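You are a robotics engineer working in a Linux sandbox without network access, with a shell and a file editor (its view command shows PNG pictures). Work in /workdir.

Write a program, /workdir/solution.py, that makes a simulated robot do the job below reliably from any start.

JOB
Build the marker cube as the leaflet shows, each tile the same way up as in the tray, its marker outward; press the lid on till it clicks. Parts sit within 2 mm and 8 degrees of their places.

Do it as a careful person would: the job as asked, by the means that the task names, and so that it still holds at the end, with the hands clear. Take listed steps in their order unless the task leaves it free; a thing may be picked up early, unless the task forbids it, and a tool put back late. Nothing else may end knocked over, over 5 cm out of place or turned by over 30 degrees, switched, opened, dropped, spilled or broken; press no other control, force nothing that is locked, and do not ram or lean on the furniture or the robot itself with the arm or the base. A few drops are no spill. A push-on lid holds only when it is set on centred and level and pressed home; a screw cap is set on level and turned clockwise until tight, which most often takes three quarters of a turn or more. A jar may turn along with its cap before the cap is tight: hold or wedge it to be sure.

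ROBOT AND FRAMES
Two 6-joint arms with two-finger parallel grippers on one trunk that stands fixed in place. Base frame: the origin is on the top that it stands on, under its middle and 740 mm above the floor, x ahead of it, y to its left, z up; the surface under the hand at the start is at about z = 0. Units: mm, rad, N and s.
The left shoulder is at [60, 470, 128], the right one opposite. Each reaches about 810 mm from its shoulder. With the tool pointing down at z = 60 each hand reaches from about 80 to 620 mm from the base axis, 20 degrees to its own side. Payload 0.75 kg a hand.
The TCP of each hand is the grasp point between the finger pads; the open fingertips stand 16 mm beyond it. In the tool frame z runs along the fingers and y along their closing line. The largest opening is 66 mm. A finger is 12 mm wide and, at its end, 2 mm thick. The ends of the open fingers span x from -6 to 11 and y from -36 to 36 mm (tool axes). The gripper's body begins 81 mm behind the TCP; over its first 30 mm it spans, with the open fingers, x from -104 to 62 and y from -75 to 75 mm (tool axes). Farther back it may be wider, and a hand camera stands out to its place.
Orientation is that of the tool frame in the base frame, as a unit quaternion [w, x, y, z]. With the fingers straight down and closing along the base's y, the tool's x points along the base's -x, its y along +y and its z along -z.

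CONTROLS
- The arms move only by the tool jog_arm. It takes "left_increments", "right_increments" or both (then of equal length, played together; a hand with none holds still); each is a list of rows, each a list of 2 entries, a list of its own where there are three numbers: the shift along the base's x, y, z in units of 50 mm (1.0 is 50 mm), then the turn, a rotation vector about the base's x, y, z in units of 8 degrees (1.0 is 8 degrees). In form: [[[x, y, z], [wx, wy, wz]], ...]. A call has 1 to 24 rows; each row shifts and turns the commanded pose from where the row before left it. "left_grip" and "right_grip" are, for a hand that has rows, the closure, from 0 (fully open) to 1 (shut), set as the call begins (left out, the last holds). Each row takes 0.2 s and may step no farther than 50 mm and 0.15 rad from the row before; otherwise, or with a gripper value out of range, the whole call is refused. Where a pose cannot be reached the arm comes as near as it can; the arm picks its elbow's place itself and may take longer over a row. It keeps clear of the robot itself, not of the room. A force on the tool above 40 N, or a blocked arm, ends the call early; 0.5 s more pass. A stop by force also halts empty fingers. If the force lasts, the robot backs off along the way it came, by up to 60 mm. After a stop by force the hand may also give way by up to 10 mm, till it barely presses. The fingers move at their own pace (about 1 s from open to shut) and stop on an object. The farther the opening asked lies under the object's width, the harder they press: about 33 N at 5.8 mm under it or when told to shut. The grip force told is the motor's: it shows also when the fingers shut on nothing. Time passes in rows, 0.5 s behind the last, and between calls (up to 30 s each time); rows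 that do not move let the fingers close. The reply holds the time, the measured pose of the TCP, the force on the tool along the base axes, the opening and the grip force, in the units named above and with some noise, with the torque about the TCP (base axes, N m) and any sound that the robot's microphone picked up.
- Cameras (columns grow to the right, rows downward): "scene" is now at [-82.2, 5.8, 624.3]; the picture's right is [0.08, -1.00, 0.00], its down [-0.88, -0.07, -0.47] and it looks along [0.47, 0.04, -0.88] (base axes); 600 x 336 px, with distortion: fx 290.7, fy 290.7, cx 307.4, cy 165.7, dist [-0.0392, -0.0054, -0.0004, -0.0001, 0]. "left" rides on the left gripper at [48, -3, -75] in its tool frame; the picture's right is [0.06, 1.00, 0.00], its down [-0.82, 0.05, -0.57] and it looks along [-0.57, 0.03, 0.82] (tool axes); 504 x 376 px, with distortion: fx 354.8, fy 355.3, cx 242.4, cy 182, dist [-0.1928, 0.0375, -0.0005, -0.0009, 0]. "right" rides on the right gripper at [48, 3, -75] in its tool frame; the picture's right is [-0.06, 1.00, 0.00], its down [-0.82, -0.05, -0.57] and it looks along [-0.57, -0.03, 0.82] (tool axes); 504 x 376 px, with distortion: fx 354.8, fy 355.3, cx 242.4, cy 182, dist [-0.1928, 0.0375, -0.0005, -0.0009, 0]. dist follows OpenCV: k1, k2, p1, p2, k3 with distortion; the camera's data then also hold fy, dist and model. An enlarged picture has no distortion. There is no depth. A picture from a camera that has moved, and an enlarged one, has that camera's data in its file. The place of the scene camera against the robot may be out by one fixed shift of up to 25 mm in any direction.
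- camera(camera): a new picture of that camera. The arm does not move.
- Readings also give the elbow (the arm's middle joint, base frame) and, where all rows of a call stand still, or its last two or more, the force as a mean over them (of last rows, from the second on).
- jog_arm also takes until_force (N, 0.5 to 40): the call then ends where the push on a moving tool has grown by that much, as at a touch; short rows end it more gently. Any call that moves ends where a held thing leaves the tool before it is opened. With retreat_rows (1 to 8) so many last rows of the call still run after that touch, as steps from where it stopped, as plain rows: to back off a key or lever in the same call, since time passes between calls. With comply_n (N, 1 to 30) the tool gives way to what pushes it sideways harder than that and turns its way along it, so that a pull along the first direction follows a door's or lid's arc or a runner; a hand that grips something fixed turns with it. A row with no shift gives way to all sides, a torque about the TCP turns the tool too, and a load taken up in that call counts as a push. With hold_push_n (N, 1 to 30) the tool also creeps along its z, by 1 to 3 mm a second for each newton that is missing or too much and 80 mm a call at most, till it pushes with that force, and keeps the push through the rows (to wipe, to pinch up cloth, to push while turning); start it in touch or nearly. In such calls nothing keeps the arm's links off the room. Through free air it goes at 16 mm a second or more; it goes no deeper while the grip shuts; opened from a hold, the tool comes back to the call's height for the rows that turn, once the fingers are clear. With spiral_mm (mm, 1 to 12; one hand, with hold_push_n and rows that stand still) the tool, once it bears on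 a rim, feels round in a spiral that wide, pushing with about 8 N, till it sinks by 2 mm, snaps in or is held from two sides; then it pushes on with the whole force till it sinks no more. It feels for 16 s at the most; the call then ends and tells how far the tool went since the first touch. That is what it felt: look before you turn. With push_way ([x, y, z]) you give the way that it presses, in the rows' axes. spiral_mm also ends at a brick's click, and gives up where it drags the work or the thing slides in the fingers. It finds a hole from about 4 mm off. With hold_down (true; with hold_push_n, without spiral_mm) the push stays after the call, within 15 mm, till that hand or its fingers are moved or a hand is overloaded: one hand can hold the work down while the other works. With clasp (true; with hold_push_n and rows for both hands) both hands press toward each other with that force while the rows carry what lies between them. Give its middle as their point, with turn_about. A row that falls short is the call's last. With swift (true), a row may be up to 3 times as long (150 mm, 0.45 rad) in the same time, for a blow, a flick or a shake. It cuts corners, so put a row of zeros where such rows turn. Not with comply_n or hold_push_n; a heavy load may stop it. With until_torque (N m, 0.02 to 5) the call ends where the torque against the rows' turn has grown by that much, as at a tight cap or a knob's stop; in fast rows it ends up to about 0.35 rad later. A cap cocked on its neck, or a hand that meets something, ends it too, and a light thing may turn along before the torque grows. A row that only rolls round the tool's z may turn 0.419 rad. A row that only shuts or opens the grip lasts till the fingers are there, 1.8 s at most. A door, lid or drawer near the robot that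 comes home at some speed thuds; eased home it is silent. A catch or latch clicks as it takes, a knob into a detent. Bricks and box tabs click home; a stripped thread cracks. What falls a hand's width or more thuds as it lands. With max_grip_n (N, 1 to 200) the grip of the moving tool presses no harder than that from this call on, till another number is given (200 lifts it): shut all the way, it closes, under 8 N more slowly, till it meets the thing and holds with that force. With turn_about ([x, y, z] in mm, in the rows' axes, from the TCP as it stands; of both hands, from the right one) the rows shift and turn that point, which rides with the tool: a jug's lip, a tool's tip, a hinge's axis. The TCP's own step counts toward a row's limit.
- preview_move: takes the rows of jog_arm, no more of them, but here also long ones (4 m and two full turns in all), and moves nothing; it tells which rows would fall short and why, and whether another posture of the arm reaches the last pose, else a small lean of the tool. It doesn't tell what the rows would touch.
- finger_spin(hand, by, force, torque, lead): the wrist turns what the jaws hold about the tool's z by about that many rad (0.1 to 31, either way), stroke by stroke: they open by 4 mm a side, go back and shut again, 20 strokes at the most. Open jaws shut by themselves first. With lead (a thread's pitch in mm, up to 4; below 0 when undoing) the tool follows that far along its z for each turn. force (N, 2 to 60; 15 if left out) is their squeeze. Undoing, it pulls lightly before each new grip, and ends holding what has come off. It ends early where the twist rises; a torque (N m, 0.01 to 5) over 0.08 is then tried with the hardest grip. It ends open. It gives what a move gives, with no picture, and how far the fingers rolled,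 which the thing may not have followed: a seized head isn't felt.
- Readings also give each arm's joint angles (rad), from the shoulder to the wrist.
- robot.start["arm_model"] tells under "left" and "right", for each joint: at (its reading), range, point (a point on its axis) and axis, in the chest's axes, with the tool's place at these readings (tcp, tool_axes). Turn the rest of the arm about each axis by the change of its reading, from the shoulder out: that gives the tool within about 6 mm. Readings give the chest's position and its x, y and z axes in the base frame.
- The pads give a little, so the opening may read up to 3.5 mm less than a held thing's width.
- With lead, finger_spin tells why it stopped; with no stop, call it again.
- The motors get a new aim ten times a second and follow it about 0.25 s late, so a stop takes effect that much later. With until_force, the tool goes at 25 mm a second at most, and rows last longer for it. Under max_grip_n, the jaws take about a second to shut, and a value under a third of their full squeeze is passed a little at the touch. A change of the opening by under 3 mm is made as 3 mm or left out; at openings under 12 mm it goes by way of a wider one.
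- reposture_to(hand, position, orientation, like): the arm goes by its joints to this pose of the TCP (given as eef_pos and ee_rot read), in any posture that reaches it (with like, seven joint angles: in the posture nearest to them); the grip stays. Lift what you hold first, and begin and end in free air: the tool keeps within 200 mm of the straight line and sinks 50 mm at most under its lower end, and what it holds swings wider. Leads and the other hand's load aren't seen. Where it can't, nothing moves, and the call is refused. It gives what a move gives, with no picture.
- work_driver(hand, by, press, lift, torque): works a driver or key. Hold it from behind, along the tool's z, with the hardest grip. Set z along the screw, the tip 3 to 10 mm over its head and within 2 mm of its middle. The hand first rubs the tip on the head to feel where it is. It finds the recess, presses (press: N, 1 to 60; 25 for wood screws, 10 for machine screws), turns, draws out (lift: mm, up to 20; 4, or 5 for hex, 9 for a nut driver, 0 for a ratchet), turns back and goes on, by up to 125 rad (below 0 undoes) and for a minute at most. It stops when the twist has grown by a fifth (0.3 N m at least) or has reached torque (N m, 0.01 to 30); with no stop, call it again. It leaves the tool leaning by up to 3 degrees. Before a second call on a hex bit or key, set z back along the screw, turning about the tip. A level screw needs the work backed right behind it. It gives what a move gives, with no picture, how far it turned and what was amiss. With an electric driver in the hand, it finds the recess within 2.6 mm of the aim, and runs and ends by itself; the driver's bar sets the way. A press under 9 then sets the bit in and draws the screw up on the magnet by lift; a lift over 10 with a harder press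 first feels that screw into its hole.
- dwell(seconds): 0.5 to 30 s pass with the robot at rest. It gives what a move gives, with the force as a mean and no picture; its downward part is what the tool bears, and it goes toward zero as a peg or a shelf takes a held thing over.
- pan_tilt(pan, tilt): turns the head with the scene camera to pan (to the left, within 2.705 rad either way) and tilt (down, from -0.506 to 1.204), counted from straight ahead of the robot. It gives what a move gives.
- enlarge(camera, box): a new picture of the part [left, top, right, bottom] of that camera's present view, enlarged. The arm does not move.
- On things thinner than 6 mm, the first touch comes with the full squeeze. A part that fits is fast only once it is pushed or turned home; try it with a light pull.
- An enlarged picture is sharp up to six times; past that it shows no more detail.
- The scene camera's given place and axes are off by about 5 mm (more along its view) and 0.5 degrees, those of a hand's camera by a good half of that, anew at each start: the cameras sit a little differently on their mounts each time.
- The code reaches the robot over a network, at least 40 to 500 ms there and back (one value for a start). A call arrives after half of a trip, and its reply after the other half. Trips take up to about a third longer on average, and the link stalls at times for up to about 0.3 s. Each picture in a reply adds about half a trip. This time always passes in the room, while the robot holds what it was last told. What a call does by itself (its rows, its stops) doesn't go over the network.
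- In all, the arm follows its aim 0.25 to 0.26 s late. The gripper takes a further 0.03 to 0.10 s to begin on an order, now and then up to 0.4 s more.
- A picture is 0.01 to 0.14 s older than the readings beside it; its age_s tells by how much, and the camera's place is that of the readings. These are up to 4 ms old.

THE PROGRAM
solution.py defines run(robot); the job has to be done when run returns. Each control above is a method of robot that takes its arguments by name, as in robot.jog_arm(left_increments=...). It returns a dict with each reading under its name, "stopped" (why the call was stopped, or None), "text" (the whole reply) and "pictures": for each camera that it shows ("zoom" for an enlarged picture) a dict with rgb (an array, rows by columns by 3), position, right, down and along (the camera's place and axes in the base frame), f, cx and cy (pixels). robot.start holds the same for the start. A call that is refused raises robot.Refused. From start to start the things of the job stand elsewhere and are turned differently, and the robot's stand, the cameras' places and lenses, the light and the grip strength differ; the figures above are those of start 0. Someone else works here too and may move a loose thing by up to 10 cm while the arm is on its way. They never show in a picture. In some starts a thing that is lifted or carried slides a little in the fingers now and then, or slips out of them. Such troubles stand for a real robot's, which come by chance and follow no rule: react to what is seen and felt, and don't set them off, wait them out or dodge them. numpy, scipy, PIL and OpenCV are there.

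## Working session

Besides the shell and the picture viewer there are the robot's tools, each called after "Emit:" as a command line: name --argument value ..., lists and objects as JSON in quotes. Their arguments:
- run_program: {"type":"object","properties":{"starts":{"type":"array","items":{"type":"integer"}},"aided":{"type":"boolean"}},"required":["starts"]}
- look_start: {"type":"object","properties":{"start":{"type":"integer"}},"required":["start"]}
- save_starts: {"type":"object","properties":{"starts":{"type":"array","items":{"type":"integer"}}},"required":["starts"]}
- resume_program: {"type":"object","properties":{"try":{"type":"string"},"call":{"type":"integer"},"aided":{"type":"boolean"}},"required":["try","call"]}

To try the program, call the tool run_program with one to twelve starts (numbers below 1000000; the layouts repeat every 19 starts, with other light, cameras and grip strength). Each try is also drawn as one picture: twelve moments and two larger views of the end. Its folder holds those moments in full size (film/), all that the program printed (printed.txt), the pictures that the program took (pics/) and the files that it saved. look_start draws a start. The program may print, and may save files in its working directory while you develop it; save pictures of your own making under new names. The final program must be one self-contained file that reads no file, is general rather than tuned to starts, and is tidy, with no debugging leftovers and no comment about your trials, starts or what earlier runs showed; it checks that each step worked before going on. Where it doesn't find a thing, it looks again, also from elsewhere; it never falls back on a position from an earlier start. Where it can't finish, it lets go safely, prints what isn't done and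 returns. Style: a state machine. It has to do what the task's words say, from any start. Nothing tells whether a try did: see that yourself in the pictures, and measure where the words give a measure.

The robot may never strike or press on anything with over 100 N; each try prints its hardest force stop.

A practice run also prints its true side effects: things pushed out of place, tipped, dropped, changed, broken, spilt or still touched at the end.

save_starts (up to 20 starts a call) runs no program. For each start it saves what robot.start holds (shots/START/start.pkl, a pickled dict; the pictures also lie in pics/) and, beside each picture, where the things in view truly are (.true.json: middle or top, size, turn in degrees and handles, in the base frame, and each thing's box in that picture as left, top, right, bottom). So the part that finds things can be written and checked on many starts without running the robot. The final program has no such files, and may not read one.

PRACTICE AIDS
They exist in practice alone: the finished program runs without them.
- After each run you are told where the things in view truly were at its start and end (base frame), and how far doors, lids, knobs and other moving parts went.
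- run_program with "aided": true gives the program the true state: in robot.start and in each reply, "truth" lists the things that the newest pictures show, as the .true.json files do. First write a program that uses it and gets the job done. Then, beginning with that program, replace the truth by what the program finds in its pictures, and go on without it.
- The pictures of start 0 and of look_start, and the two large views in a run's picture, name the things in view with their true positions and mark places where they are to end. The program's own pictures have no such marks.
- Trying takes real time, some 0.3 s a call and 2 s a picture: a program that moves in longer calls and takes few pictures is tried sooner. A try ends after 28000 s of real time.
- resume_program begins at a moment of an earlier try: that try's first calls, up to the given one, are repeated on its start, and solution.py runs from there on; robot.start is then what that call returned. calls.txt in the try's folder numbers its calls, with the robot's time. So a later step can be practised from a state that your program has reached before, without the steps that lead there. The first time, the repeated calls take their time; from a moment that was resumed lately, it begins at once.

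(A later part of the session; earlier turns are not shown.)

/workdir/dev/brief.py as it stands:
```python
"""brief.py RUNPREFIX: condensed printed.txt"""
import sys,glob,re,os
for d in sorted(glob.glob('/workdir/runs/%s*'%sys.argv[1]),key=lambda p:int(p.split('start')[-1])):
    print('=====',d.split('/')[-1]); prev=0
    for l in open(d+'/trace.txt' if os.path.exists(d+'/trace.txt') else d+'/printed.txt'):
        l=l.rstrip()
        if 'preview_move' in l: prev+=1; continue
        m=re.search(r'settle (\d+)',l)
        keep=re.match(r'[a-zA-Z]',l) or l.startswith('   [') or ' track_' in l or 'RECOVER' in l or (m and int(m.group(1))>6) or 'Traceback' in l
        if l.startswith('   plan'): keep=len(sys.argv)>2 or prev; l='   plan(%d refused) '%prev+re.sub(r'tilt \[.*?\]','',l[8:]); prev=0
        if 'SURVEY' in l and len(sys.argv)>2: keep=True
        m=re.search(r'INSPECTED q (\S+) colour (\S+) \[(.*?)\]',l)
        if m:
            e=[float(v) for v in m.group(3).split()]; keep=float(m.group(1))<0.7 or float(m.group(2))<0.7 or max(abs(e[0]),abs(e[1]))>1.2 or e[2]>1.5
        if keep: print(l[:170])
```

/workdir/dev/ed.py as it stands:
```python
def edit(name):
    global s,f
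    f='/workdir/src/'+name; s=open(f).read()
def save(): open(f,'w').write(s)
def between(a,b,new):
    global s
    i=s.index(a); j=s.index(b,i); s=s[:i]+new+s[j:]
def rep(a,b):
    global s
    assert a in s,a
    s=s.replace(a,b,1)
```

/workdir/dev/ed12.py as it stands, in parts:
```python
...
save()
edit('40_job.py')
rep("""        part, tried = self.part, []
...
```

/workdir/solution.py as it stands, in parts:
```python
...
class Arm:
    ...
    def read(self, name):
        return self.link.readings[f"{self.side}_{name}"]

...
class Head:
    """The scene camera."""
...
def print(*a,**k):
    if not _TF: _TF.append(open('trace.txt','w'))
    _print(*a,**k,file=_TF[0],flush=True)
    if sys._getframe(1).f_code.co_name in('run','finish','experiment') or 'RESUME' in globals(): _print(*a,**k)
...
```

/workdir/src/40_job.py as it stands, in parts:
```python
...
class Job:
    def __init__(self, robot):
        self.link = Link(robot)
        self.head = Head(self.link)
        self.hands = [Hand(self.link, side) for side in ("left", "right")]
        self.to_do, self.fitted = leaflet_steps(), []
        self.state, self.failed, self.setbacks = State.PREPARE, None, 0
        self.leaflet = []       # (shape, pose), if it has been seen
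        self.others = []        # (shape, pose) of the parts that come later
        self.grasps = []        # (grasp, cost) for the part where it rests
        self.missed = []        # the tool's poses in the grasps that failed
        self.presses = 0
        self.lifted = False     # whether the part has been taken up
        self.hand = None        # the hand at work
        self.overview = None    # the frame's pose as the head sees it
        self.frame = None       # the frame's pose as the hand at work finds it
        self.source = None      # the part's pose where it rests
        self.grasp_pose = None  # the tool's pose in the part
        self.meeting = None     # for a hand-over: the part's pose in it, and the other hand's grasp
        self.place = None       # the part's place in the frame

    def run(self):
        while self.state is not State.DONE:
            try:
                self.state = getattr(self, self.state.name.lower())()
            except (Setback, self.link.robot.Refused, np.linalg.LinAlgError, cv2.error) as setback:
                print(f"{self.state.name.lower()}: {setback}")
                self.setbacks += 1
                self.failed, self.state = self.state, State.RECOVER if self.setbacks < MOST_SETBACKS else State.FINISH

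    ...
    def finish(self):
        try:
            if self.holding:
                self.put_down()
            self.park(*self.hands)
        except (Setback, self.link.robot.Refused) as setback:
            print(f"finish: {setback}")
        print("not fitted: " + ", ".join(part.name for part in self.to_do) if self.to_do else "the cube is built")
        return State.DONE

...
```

Emit:
run_program --starts '[94,95,96,97,98,99,100,101,102,103,104,105]'

```text
start 94: the program ran to its end; ended at 388 s after 280 calls; force stops 0; side effects: none; picture: runs/037_start94/film.png
truly, at the start (base frame, mm): cube frame middle [188.0, 13.0, 25.0], turned -58.0 degrees; brass ballast middle [100.0, 17.0, 7.0], turned 26.0 degrees; rubber damper middle [87.0, 238.0, 9.0], turned -92.0 degrees; motion sensor middle [179.0, 234.0, 9.0], turned -92.0 degrees; red marker tile middle [196.0, -150.0, 26.0], turned -89.0 degrees; green marker tile middle [107.0, -235.0, 26.0], turned -89.0 degrees; yellow marker tile middle [197.0, -234.0, 26.0], turned -89.0 degrees; orange marker tile middle [106.0, -151.0, 26.0], turned -89.0 degrees; cube lid middle [75.0, 144.0, 11.0], turned 64.0 degrees; marker cube leaflet middle [453.0, -55.0, 133.0], turned -79.0 degrees; cube core tray middle [138.0, 194.0, 6.0], turned -92.0 degrees; marker tile tray middle [152.0, -193.0, 7.0], turned -89.0 degrees
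truly, at the end (base frame, mm): cube frame middle [186.0, 14.0, 25.0], turned -56.0 degrees; brass ballast middle [186.0, 14.0, 13.0], turned 64.0 degrees; rubber damper middle [186.0, 14.0, 25.0], turned 19.0 degrees; motion sensor middle [186.0, 14.0, 34.0], turned -59.0 degrees; red marker tile middle [166.0, 1.0, 28.0], turned -56.0 degrees; green marker tile middle [199.0, -5.0, 28.0], turned 34.0 degrees; yellow marker tile middle [206.0, 27.0, 28.0], turned 124.0 degrees; orange marker tile middle [172.0, 34.0, 28.0], turned -147.0 degrees; cube lid middle [186.0, 14.0, 50.0], turned -56.0 degrees; cube core tray middle [138.0, 194.0, 6.0], turned -92.0 degrees; marker tile tray middle [152.0, -193.0, 7.0], turned -89.0 degrees; marker cube leaflet middle [453.0, -55.0, 133.0], turned -79.0 degrees
approach: the rubber damper is not where it was
the cube is built

start 95: the program ran to its end; ended at 368 s after 256 calls; force stops 0; side effects: none; picture: runs/037_start95/film.png
truly, at the start (base frame, mm): cube frame middle [155.0, -29.0, 25.0], turned -120.0 degrees; brass ballast middle [132.0, 166.0, 11.0], turned -132.0 degrees; rubber damper middle [93.0, 232.0, 9.0], turned -90.0 degrees; motion sensor middle [185.0, 232.0, 9.0], turned -90.0 degrees; red marker tile middle [190.0, -148.0, 26.0], turned -90.0 degrees; green marker tile middle [100.0, -232.0, 26.0], turned -90.0 degrees; yellow marker tile middle [190.0, -232.0, 26.0], turned -90.0 degrees; orange marker tile middle [100.0, -148.0, 26.0], turned -90.0 degrees; cube lid middle [215.0, 140.0, 11.0], turned -172.0 degrees; marker cube leaflet middle [425.0, -43.0, 133.0], turned -102.0 degrees; marker tile tray middle [145.0, -190.0, 7.0], turned -90.0 degrees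; cube core tray middle [145.0, 190.0, 6.0], turned -90.0 degrees
truly, at the end (base frame, mm): cube frame middle [153.0, -34.0, 25.0], turned -118.0 degrees; red marker tile middle [132.0, -22.0, 28.0], turned -118.0 degrees; cube lid middle [153.0, -34.0, 50.0], turned -118.0 degrees; cube core tray middle [142.0, 189.0, 6.0], turned -89.0 degrees; marker tile tray middle [144.0, -191.0, 7.0], turned -90.0 degrees; marker cube leaflet middle [425.0, -43.0, 133.0], turned -102.0 degrees
the cube is built

start 96: the program ran to its end; ended at 352 s after 235 calls; force stops 0; side effects: none; picture: runs/037_start96/film.png
truly, at the start (base frame, mm): cube frame middle [154.0, -27.0, 25.0], turned -72.0 degrees; brass ballast middle [63.0, 128.0, 11.0], turned -56.0 degrees; rubber damper middle [43.0, 232.0, 9.0], turned -90.0 degrees; motion sensor middle [135.0, 232.0, 9.0], turned -90.0 degrees; red marker tile middle [140.0, -148.0, 26.0], turned -90.0 degrees; green marker tile middle [50.0, -232.0, 26.0], turned -90.0 degrees; yellow marker tile middle [140.0, -232.0, 26.0], turned -90.0 degrees; orange marker tile middle [50.0, -148.0, 26.0], turned -90.0 degrees; cube lid middle [149.0, 134.0, 11.0], turned 60.0 degrees; marker cube leaflet middle [415.0, -55.0, 133.0], turned -96.0 degrees; cube core tray middle [95.0, 190.0, 6.0], turned -90.0 degrees; marker tile tray middle [95.0, -190.0, 7.0], turned -90.0 degrees
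truly, at the end (base frame, mm): cube frame middle [152.0, -24.0, 25.0], turned -71.0 degrees; brass ballast middle [152.0, -24.0, 13.0], turned -85.0 degrees; red marker tile middle [130.0, -32.0, 28.0], turned -71.0 degrees; yellow marker tile middle [175.0, -16.0, 28.0], turned 109.0 degrees; cube lid middle [152.0, -24.0, 50.0], turned -71.0 degrees; cube core tray middle [95.0, 190.0, 6.0], turned -90.0 degrees; marker tile tray middle [95.0, -190.0, 7.0], turned -90.0 degrees; marker cube leaflet middle [415.0, -55.0, 133.0], turned -96.0 degrees
the cube is built

start 97: the program ran to its end; ended at 329 s after 255 calls; force stops 0; side effects: none; picture: runs/037_start97/film.png
truly, at the start (base frame, mm): cube frame middle [164.0, -20.0, 25.0], turned -120.0 degrees; brass ballast middle [134.0, 162.0, 11.0], turned -152.0 degrees; rubber damper middle [93.0, 232.0, 9.0], turned -90.0 degrees; motion sensor middle [185.0, 232.0, 9.0], turned -90.0 degrees; red marker tile middle [190.0, -148.0, 26.0], turned -90.0 degrees; green marker tile middle [100.0, -232.0, 26.0], turned -90.0 degrees; yellow marker tile middle [190.0, -232.0, 26.0], turned -90.0 degrees; orange marker tile middle [100.0, -148.0, 26.0], turned -90.0 degrees; cube lid middle [107.0, 73.0, 9.0], turned -90.0 degrees; marker cube leaflet middle [468.0, 23.0, 133.0], turned -96.0 degrees; cube core tray middle [145.0, 190.0, 6.0], turned -90.0 degrees; marker tile tray middle [145.0, -190.0, 7.0], turned -90.0 degrees
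truly, at the end (base frame, mm): cube frame middle [161.0, -18.0, 25.0], turned -121.0 degrees; red marker tile middle [140.0, -6.0, 28.0], turned -120.0 degrees; green marker tile middle [149.0, -38.0, 28.0], turned -31.0 degrees; cube lid middle [161.0, -18.0, 50.0], turned -121.0 degrees; cube core tray middle [145.0, 190.0, 6.0], turned -90.0 degrees; marker tile tray middle [144.0, -192.0, 7.0], turned -90.0 degrees; marker cube leaflet middle [468.0, 23.0, 133.0], turned -96.0 degrees
the cube is built

start 98: the program ran to its end; ended at 415 s after 288 calls; force stops 0; side effects: none; picture: runs/037_start98/film.png
truly, at the start (base frame, mm): cube frame middle [211.0, -24.0, 25.0], turned -75.0 degrees; brass ballast middle [121.0, 119.0, 11.0], turned 102.0 degrees; rubber damper middle [93.0, 232.0, 9.0], turned -90.0 degrees; motion sensor middle [185.0, 232.0, 9.0], turned -90.0 degrees; red marker tile middle [190.0, -148.0, 26.0], turned -90.0 degrees; green marker tile middle [100.0, -232.0, 26.0], turned -90.0 degrees; yellow marker tile middle [190.0, -232.0, 26.0], turned -90.0 degrees; orange marker tile middle [100.0, -148.0, 26.0], turned -90.0 degrees; cube lid middle [188.0, 165.0, 11.0], turned -179.0 degrees; marker cube leaflet middle [454.0, -63.0, 133.0], turned -96.0 degrees; cube core tray middle [145.0, 190.0, 6.0], turned -90.0 degrees; marker tile tray middle [145.0, -190.0, 7.0], turned -90.0 degrees
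truly, at the end (base frame, mm): cube frame middle [209.0, -24.0, 25.0], turned -76.0 degrees; brass ballast middle [209.0, -24.0, 13.0], turned 33.0 degrees; rubber damper middle [209.0, -24.0, 25.0], turned -82.0 degrees; red marker tile middle [185.0, -29.0, 28.0], turned -76.0 degrees; cube lid middle [209.0, -24.0, 50.0], turned -76.0 degrees; marker tile tray middle [145.0, -193.0, 7.0], turned -90.0 degrees; cube core tray middle [145.0, 190.0, 6.0], turned -90.0 degrees; marker cube leaflet middle [454.0, -63.0, 133.0], turned -96.0 degrees
carry: stopped in row 4 (left hand): the held thing left the tool; the commanded pose is now the measured one
inspect: the lid is not at its place
the cube is built

start 99: the program ran to its end; ended at 378 s after 235 calls; force stops 0; side effects: none; picture: runs/037_start99/film.png
truly, at the start (base frame, mm): cube frame middle [95.0, -26.0, 25.0], turned -91.0 degrees; brass ballast middle [59.0, 111.0, 11.0], turned -44.0 degrees; rubber damper middle [43.0, 232.0, 9.0], turned -90.0 degrees; motion sensor middle [135.0, 232.0, 9.0], turned -90.0 degrees; red marker tile middle [130.0, -147.0, 26.0], turned -88.0 degrees; green marker tile middle [42.0, -234.0, 26.0], turned -88.0 degrees; yellow marker tile middle [132.0, -231.0, 26.0], turned -88.0 degrees; orange marker tile middle [40.0, -150.0, 26.0], turned -88.0 degrees; cube lid middle [122.0, 132.0, 11.0], turned -7.0 degrees; marker cube leaflet middle [360.0, -42.0, 133.0], turned -99.0 degrees; marker tile tray middle [86.0, -190.0, 7.0], turned -88.0 degrees; cube core tray middle [95.0, 190.0, 6.0], turned -90.0 degrees
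truly, at the end (base frame, mm): cube frame middle [93.0, -25.0, 25.0], turned -91.0 degrees; brass ballast middle [93.0, -25.0, 13.0], turned 55.0 degrees; rubber damper middle [93.0, -25.0, 25.0], turned -95.0 degrees; red marker tile middle [69.0, -24.0, 28.0], turned -91.0 degrees; cube lid middle [93.0, -25.0, 50.0], turned -91.0 degrees; cube core tray middle [95.0, 190.0, 6.0], turned -90.0 degrees; marker tile tray middle [86.0, -192.0, 7.0], turned -88.0 degrees; marker cube leaflet middle [360.0, -42.0, 133.0], turned -99.0 degrees
the cube is built

start 100: the program ran to its end; ended at 356 s after 239 calls; force stops 0; side effects: none; picture: runs/037_start100/film.png
truly, at the start (base frame, mm): cube frame middle [175.0, 78.0, 25.0], turned -86.0 degrees; brass ballast middle [98.0, 102.0, 7.0], turned -155.0 degrees; rubber damper middle [93.0, 282.0, 9.0], turned -90.0 degrees; motion sensor middle [185.0, 282.0, 9.0], turned -90.0 degrees; red marker tile middle [190.0, -98.0, 26.0], turned -90.0 degrees; green marker tile middle [100.0, -182.0, 26.0], turned -90.0 degrees; yellow marker tile middle [190.0, -182.0, 26.0], turned -90.0 degrees; orange marker tile middle [100.0, -98.0, 26.0], turned -90.0 degrees; cube lid middle [207.0, 197.0, 11.0], turned 45.0 degrees; marker cube leaflet middle [420.0, 1.0, 133.0], turned -92.0 degrees; marker tile tray middle [145.0, -140.0, 7.0], turned -90.0 degrees; cube core tray middle [145.0, 240.0, 6.0], turned -90.0 degrees
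truly, at the end (base frame, mm): cube frame middle [174.0, 77.0, 25.0], turned -86.0 degrees; brass ballast middle [174.0, 77.0, 13.0], turned -158.0 degrees; red marker tile middle [150.0, 75.0, 28.0], turned -86.0 degrees; orange marker tile middle [172.0, 101.0, 28.0], turned -176.0 degrees; cube lid middle [174.0, 77.0, 50.0], turned -86.0 degrees; cube core tray middle [145.0, 240.0, 6.0], turned -90.0 degrees; marker tile tray middle [145.0, -142.0, 7.0], turned -90.0 degrees; marker cube leaflet middle [420.0, 1.0, 133.0], turned -92.0 degrees
the cube is built

start 101: the program ran to its end; ended at 335 s after 252 calls; force stops 0; side effects: none; picture: runs/037_start101/film.png
truly, at the start (base frame, mm): cube frame middle [182.0, -6.0, 25.0], turned -86.0 degrees; brass ballast middle [110.0, 25.0, 7.0], turned 11.0 degrees; rubber damper middle [93.0, 232.0, 9.0], turned -90.0 degrees; motion sensor middle [185.0, 232.0, 9.0], turned -90.0 degrees; red marker tile middle [188.0, -151.0, 26.0], turned -87.0 degrees; green marker tile middle [102.0, -239.0, 26.0], turned -87.0 degrees; yellow marker tile middle [192.0, -235.0, 26.0], turned -87.0 degrees; orange marker tile middle [98.0, -155.0, 26.0], turned -87.0 degrees; cube lid middle [164.0, 152.0, 11.0], turned -56.0 degrees; marker cube leaflet middle [399.0, 50.0, 133.0], turned -97.0 degrees; marker tile tray middle [145.0, -195.0, 7.0], turned -87.0 degrees; cube core tray middle [145.0, 190.0, 6.0], turned -90.0 degrees
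truly, at the end (base frame, mm): cube frame middle [181.0, -9.0, 25.0], turned -86.0 degrees; brass ballast middle [181.0, -9.0, 13.0], turned 19.0 degrees; red marker tile middle [157.0, -10.0, 28.0], turned -86.0 degrees; cube lid middle [181.0, -9.0, 50.0], turned -86.0 degrees; marker tile tray middle [145.0, -196.0, 7.0], turned -87.0 degrees; cube core tray middle [145.0, 190.0, 6.0], turned -90.0 degrees; marker cube leaflet middle [399.0, 50.0, 133.0], turned -97.0 degrees
the cube is built

start 102: the program ran to its end; ended at 339 s after 254 calls; force stops 0; side effects: none; picture: runs/037_start102/film.png
truly, at the start (base frame, mm): cube frame middle [170.0, -27.0, 25.0], turned -113.0 degrees; brass ballast middle [67.0, 157.0, 11.0], turned 95.0 degrees; rubber damper middle [93.0, 232.0, 9.0], turned -90.0 degrees; motion sensor middle [185.0, 232.0, 9.0], turned -90.0 degrees; red marker tile middle [195.0, -153.0, 26.0], turned -88.0 degrees; green marker tile middle [108.0, -240.0, 26.0], turned -88.0 degrees; yellow marker tile middle [198.0, -237.0, 26.0], turned -88.0 degrees; orange marker tile middle [105.0, -156.0, 26.0], turned -88.0 degrees; cube lid middle [185.0, 152.0, 11.0], turned -90.0 degrees; marker cube leaflet middle [416.0, 40.0, 133.0], turned -100.0 degrees; marker tile tray middle [151.0, -197.0, 7.0], turned -88.0 degrees; cube core tray middle [145.0, 190.0, 6.0], turned -90.0 degrees
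truly, at the end (base frame, mm): cube frame middle [171.0, -30.0, 25.0], turned -114.0 degrees; brass ballast middle [171.0, -30.0, 13.0], turned 62.0 degrees; rubber damper middle [171.0, -30.0, 25.0], turned -118.0 degrees; motion sensor middle [171.0, -30.0, 34.0], turned -118.0 degrees; red marker tile middle [149.0, -20.0, 28.0], turned -114.0 degrees; green marker tile middle [161.0, -52.0, 28.0], turned -24.0 degrees; orange marker tile middle [180.0, -8.0, 28.0], turned 156.0 degrees; cube lid middle [171.0, -30.0, 50.0], turned -114.0 degrees; marker tile tray middle [152.0, -196.0, 7.0], turned -88.0 degrees; cube core tray middle [145.0, 190.0, 6.0], turned -90.0 degrees; marker cube leaflet middle [416.0, 40.0, 133.0], turned -100.0 degrees
the cube is built

start 103: the program ran to its end; ended at 347 s after 284 calls; force stops 0; side effects: none; picture: runs/037_start103/film.png
truly, at the start (base frame, mm): cube frame middle [200.0, 42.0, 25.0], turned -76.0 degrees; brass ballast middle [98.0, 50.0, 7.0], turned -73.0 degrees; rubber damper middle [93.0, 232.0, 9.0], turned -90.0 degrees; motion sensor middle [185.0, 232.0, 9.0], turned -90.0 degrees; red marker tile middle [190.0, -148.0, 26.0], turned -90.0 degrees; green marker tile middle [100.0, -232.0, 26.0], turned -90.0 degrees; yellow marker tile middle [190.0, -232.0, 26.0], turned -90.0 degrees; orange marker tile middle [100.0, -148.0, 26.0], turned -90.0 degrees; cube lid middle [95.0, 153.0, 11.0], turned -18.0 degrees; marker cube leaflet middle [443.0, 88.0, 133.0], turned -90.0 degrees; cube core tray middle [145.0, 190.0, 6.0], turned -90.0 degrees; marker tile tray middle [145.0, -190.0, 7.0], turned -90.0 degrees
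truly, at the end (base frame, mm): cube frame middle [197.0, 41.0, 25.0], turned -76.0 degrees; red marker tile middle [174.0, 35.0, 28.0], turned -76.0 degrees; orange marker tile middle [191.0, 64.0, 28.0], turned -166.0 degrees; cube lid middle [197.0, 41.0, 50.0], turned -75.0 degrees; marker tile tray middle [145.0, -190.0, 7.0], turned -90.0 degrees; cube core tray middle [145.0, 190.0, 6.0], turned -90.0 degrees; marker cube leaflet middle [443.0, 88.0, 133.0], turned -90.0 degrees
approach: the motion sensor is not where it was
the cube is built

start 104: the program ran to its end; ended at 400 s after 275 calls; force stops 0; side effects: none; picture: runs/037_start104/film.png
truly, at the start (base frame, mm): cube frame middle [145.0, 28.0, 25.0], turned -117.0 degrees; brass ballast middle [133.0, 190.0, 11.0], turned 99.0 degrees; rubber damper middle [93.0, 282.0, 9.0], turned -90.0 degrees; motion sensor middle [185.0, 282.0, 9.0], turned -90.0 degrees; red marker tile middle [190.0, -98.0, 26.0], turned -90.0 degrees; green marker tile middle [100.0, -182.0, 26.0], turned -90.0 degrees; yellow marker tile middle [190.0, -182.0, 26.0], turned -90.0 degrees; orange marker tile middle [100.0, -98.0, 26.0], turned -90.0 degrees; cube lid middle [205.0, 194.0, 11.0], turned -19.0 degrees; marker cube leaflet middle [454.0, 63.0, 133.0], turned -70.0 degrees; marker tile tray middle [145.0, -140.0, 7.0], turned -90.0 degrees; cube core tray middle [145.0, 240.0, 6.0], turned -90.0 degrees
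truly, at the end (base frame, mm): cube frame middle [145.0, 28.0, 25.0], turned -116.0 degrees; brass ballast middle [145.0, 28.0, 13.0], turned 71.0 degrees; rubber damper middle [146.0, 28.0, 25.0], turned -117.0 degrees; red marker tile middle [124.0, 38.0, 28.0], turned -116.0 degrees; green marker tile middle [135.0, 6.0, 28.0], turned -26.0 degrees; orange marker tile middle [156.0, 49.0, 28.0], turned 154.0 degrees; cube lid middle [145.0, 28.0, 50.0], turned -116.0 degrees; cube core tray middle [145.0, 240.0, 6.0], turned -90.0 degrees; marker tile tray middle [145.0, -141.0, 7.0], turned -90.0 degrees; marker cube leaflet middle [454.0, 63.0, 133.0], turned -70.0 degrees
the cube is built

start 105: the program ran to its end; ended at 363 s after 278 calls; force stops 0; side effects: none; picture: runs/037_start105/film.png
truly, at the start (base frame, mm): cube frame middle [192.0, -30.0, 25.0], turned -120.0 degrees; brass ballast middle [87.0, 52.0, 7.0], turned 18.0 degrees; rubber damper middle [98.0, 239.0, 9.0], turned -92.0 degrees; motion sensor middle [190.0, 235.0, 9.0], turned -92.0 degrees; red marker tile middle [208.0, -152.0, 26.0], turned -89.0 degrees; green marker tile middle [119.0, -237.0, 26.0], turned -89.0 degrees; yellow marker tile middle [209.0, -236.0, 26.0], turned -89.0 degrees; orange marker tile middle [118.0, -153.0, 26.0], turned -89.0 degrees; cube lid middle [156.0, 150.0, 11.0], turned 140.0 degrees; marker cube leaflet middle [427.0, 6.0, 133.0], turned -92.0 degrees; marker tile tray middle [164.0, -195.0, 7.0], turned -89.0 degrees; cube core tray middle [149.0, 195.0, 6.0], turned -92.0 degrees
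truly, at the end (base frame, mm): cube frame middle [190.0, -29.0, 25.0], turned -120.0 degrees; brass ballast middle [190.0, -29.0, 13.0], turned -10.0 degrees; rubber damper middle [190.0, -29.0, 25.0], turned -123.0 degrees; motion sensor middle [190.0, -29.0, 34.0], turned -127.0 degrees; red marker tile middle [170.0, -17.0, 28.0], turned -120.0 degrees; green marker tile middle [178.0, -49.0, 28.0], turned -30.0 degrees; yellow marker tile middle [211.0, -41.0, 28.0], turned 60.0 degrees; cube lid middle [190.0, -29.0, 50.0], turned -120.0 degrees; marker tile tray middle [164.0, -195.0, 7.0], turned -90.0 degrees; cube core tray middle [149.0, 195.0, 6.0], turned -92.0 degrees; marker cube leaflet middle [427.0, 6.0, 133.0], turned -92.0 degrees
the cube is built
```

```bash
cd /workdir; cp -r src dev/src_037; python dev/brief.py 037 | cut -c1-220 | head -40; grep -l "leant" runs/037*/trace.txt; cat runs/037*/trace.txt | grep -c "PRESS"; grep -h "heard\|thud\|snap" runs/037*/trace.txt | sed -E 's/\[[0-9]+ /[/' | sort | uniq -c; cat src/*.py > solution.py; python -m pyflakes solution.py 2>&1 | head; wc solution.py
```

```text
===== 037_start94
approach: the rubber damper is not where it was
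46 RECOVER rubber damper t=59
   settle 7 left [-0.33 -0.21  3.62]
      260 track_frame Cube q 0.67 [190.13  11.59  -0.39] yaw -56.6 tilt [-0.4 -0.1]
      262 track_frame Cube q 0.66 [190.09  11.95  -0.67] yaw -56.8 tilt [-0.4 -0.4]
      266 track_frame Cube q 0.67 [189.7   12.2   -1.42] yaw -56.1 tilt [-0.6  0.1]
   [273 jog_arm] None ['heard: snap']
the cube is built
===== 037_start95
      24 track_load Ring q 0.50 [167.1 -32.1  43.5] yaw -30 up [ 0.38 -0.04  0.93]
   settle 7 left [0.21 1.21 5.46]
   [250 jog_arm] None ['heard: snap']
the cube is built
===== 037_start96
   [229 jog_arm] None ['heard: snap']
the cube is built
===== 037_start97
      26 track_load Ring q 0.47 [166.8 -24.5  40.3] yaw -30 up [ 0.34 -0.02  0.94]
      26 track_load Ring q 0.62 [160.17 -20.58  45.71] yaw -30.0 tilt [0.6 1.1]
      30 track_load Ring q 0.66 [158.96 -19.43  32.95] yaw -30.0 tilt [2.1 1.6]
   settle 9 left [-0.08  0.83  3.87]
   [249 jog_arm] None ['heard: snap']
the cube is built
===== 037_start98
   settle 8 left [0.25 0.63 3.62]
   [248 jog_arm] stopped in row 4 (left hand): the held thing left the tool; the commanded pose is now the measured one ['stopped in row 4 (left hand): the held thing lef
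carry: stopped in row 4 (left hand): the held thing left the tool; the commanded pose is now the measured one
248 RECOVER lid t=349
      252 INSPECTED q 0.11 colour 0.00 [0.01 0.01 3.19] yaw -0.1 tilt [-0.1  0.1]
      252 INSPECTED q 0.11 colour 0.00 [ 0.   -0.01  3.22] yaw -0.1 tilt [-0.1  0.1]
      252 INSPECTED q 0.11 colour 0.00 [-0.01 -0.03  3.27] yaw -0.1 tilt [-0.2  0.1]
inspect: the lid is not at its place
252 RECOVER lid t=356
   [282 jog_arm] None ['heard: snap']
the cube is built
===== 037_start99
      28 track_load Ring q 0.66 [ 92.2  -28.13  38.59] yaw 103.7 tilt [-0.5 -2.2]
      28 track_load Ring q 0.68 [ 91.83 -27.88  38.45] yaw 103.9 tilt [0.7 1.2]
      33 track_load Ring q 0.65 [ 91.96 -27.52  30.28] yaw 103.9 tilt [1.5 1.5]
12
     12    [jog_arm] None ['heard: snap']
python3.13: No module named pyflakes
 1849 10342 87752 solution.py
```

View /workdir/runs/037_start98/film.png

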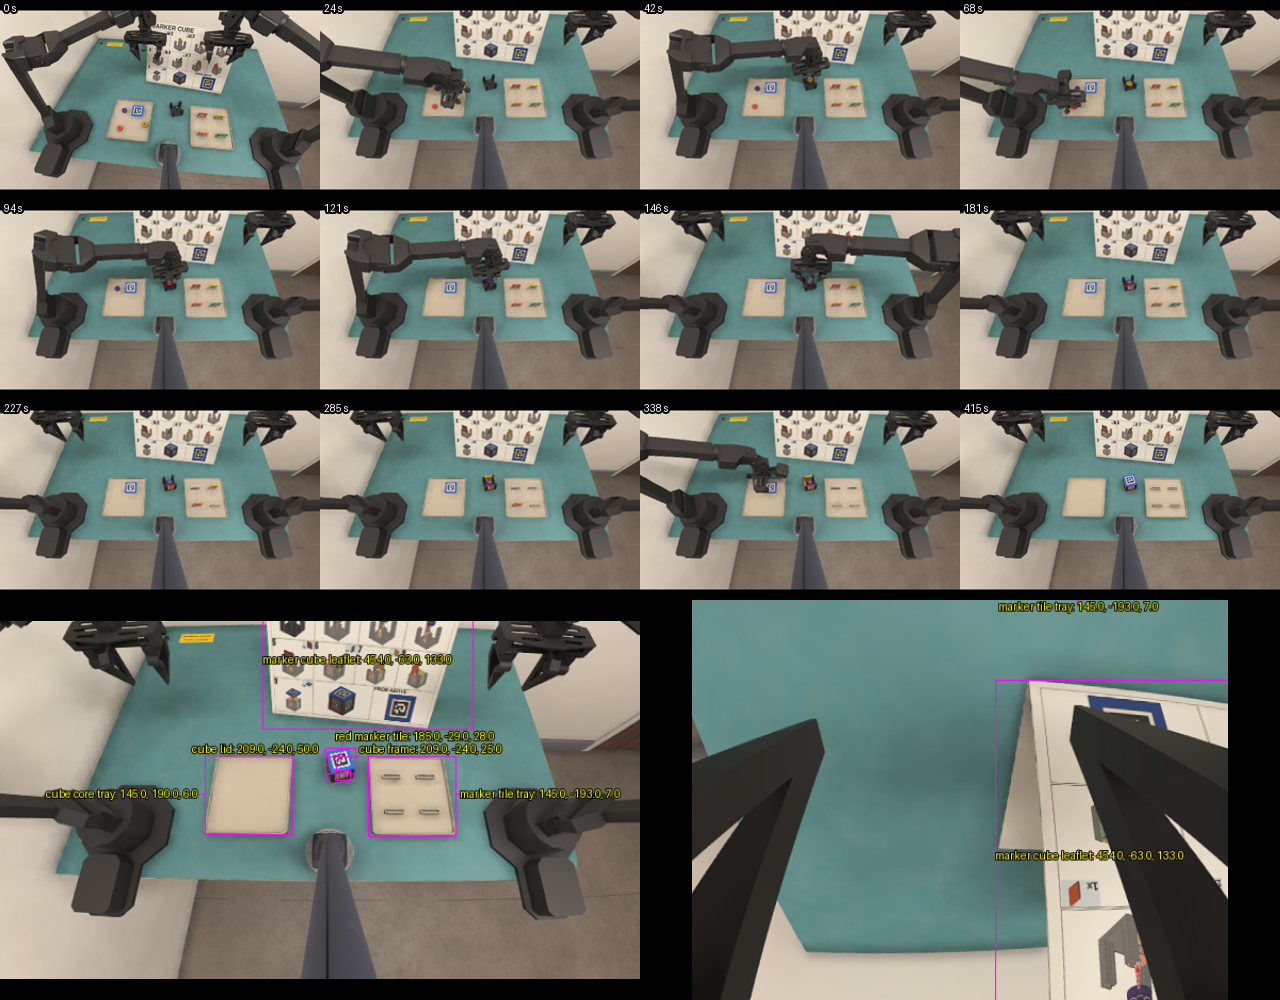

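```bash
cd /workdir/dev; cat > ed13.py <<'EOF'
exec(open('ed.py').read())
edit('40_job.py')
rep("""        self.head = Head(self.link)
""","""        self.troubles = (Setback, robot.Refused, ValueError, cv2.error)
        self.head = Head(self.link)
""")
rep("except (Setback, self.link.robot.Refused, np.linalg.LinAlgError, cv2.error) as setback:","except self.troubles as setback:")
rep("except (Setback, self.link.robot.Refused) as setback:","except self.troubles as setback:")
rep("""        self.meeting = None     # for""","""        self.meeting = None     # for""")
save()
EOF
python ed13.py; cd ..; cat src/*.py > solution.py; python - <<'EOF'
import ast,re,collections
src=open('/workdir/solution.py').read(); t=ast.parse(src)
defs=[n.name for n in ast.walk(t) if isinstance(n,(ast.FunctionDef,ast.ClassDef))]
defs+=[x.id for n in ast.walk(t) if isinstance(n,ast.Assign) for g in n.targets for x in ast.walk(g) if isinstance(x,ast.Name) and x.id.isupper()]
defs+=[x.attr for n in ast.walk(t) if isinstance(n,ast.Assign) for g in n.targets for x in ast.walk(g) if isinstance(x,ast.Attribute)]
print('used once:',[d for d in set(defs) if len(re.findall(r'\b%s\b'%d,src))<2])
for f in [n for n in ast.walk(t) if isinstance(n,ast.FunctionDef)]:
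    st={x.id for x in ast.walk(f) if isinstance(x,ast.Name) and isinstance(x.ctx,ast.Store)}; ld={x.id for x in ast.walk(f) if isinstance(x,ast.Name) and isinstance(x.ctx,ast.Load)}
    if st-ld-{'_'}: print(f.name,st-ld)
print(max(map(len,src.split('\n'))), re.findall(r'open\(|pickle|truth|print\(.*',src))
import solution
EOF
grep -n -i "start [0-9]\|trial\|debug\|earlier" solution.py; md5sum solution.py; cp -r src dev/src_038
```

```text
used once: ['sight_frame', 'recover', 'approach', 'engage', 'release', 'inspect', 'prepare', 'hand_over', 'carry', 'survey', 'press']
119 ['print(f"{self.state.name.lower()}: {setback}")', 'print(f"finish: {setback}")', 'print("not fitted: " + ", ".join(part.name for part in self.to_do) if self.to_do else "the cube is built")']
8457d847def9f14efb65e7b561ea762c  solution.py
```

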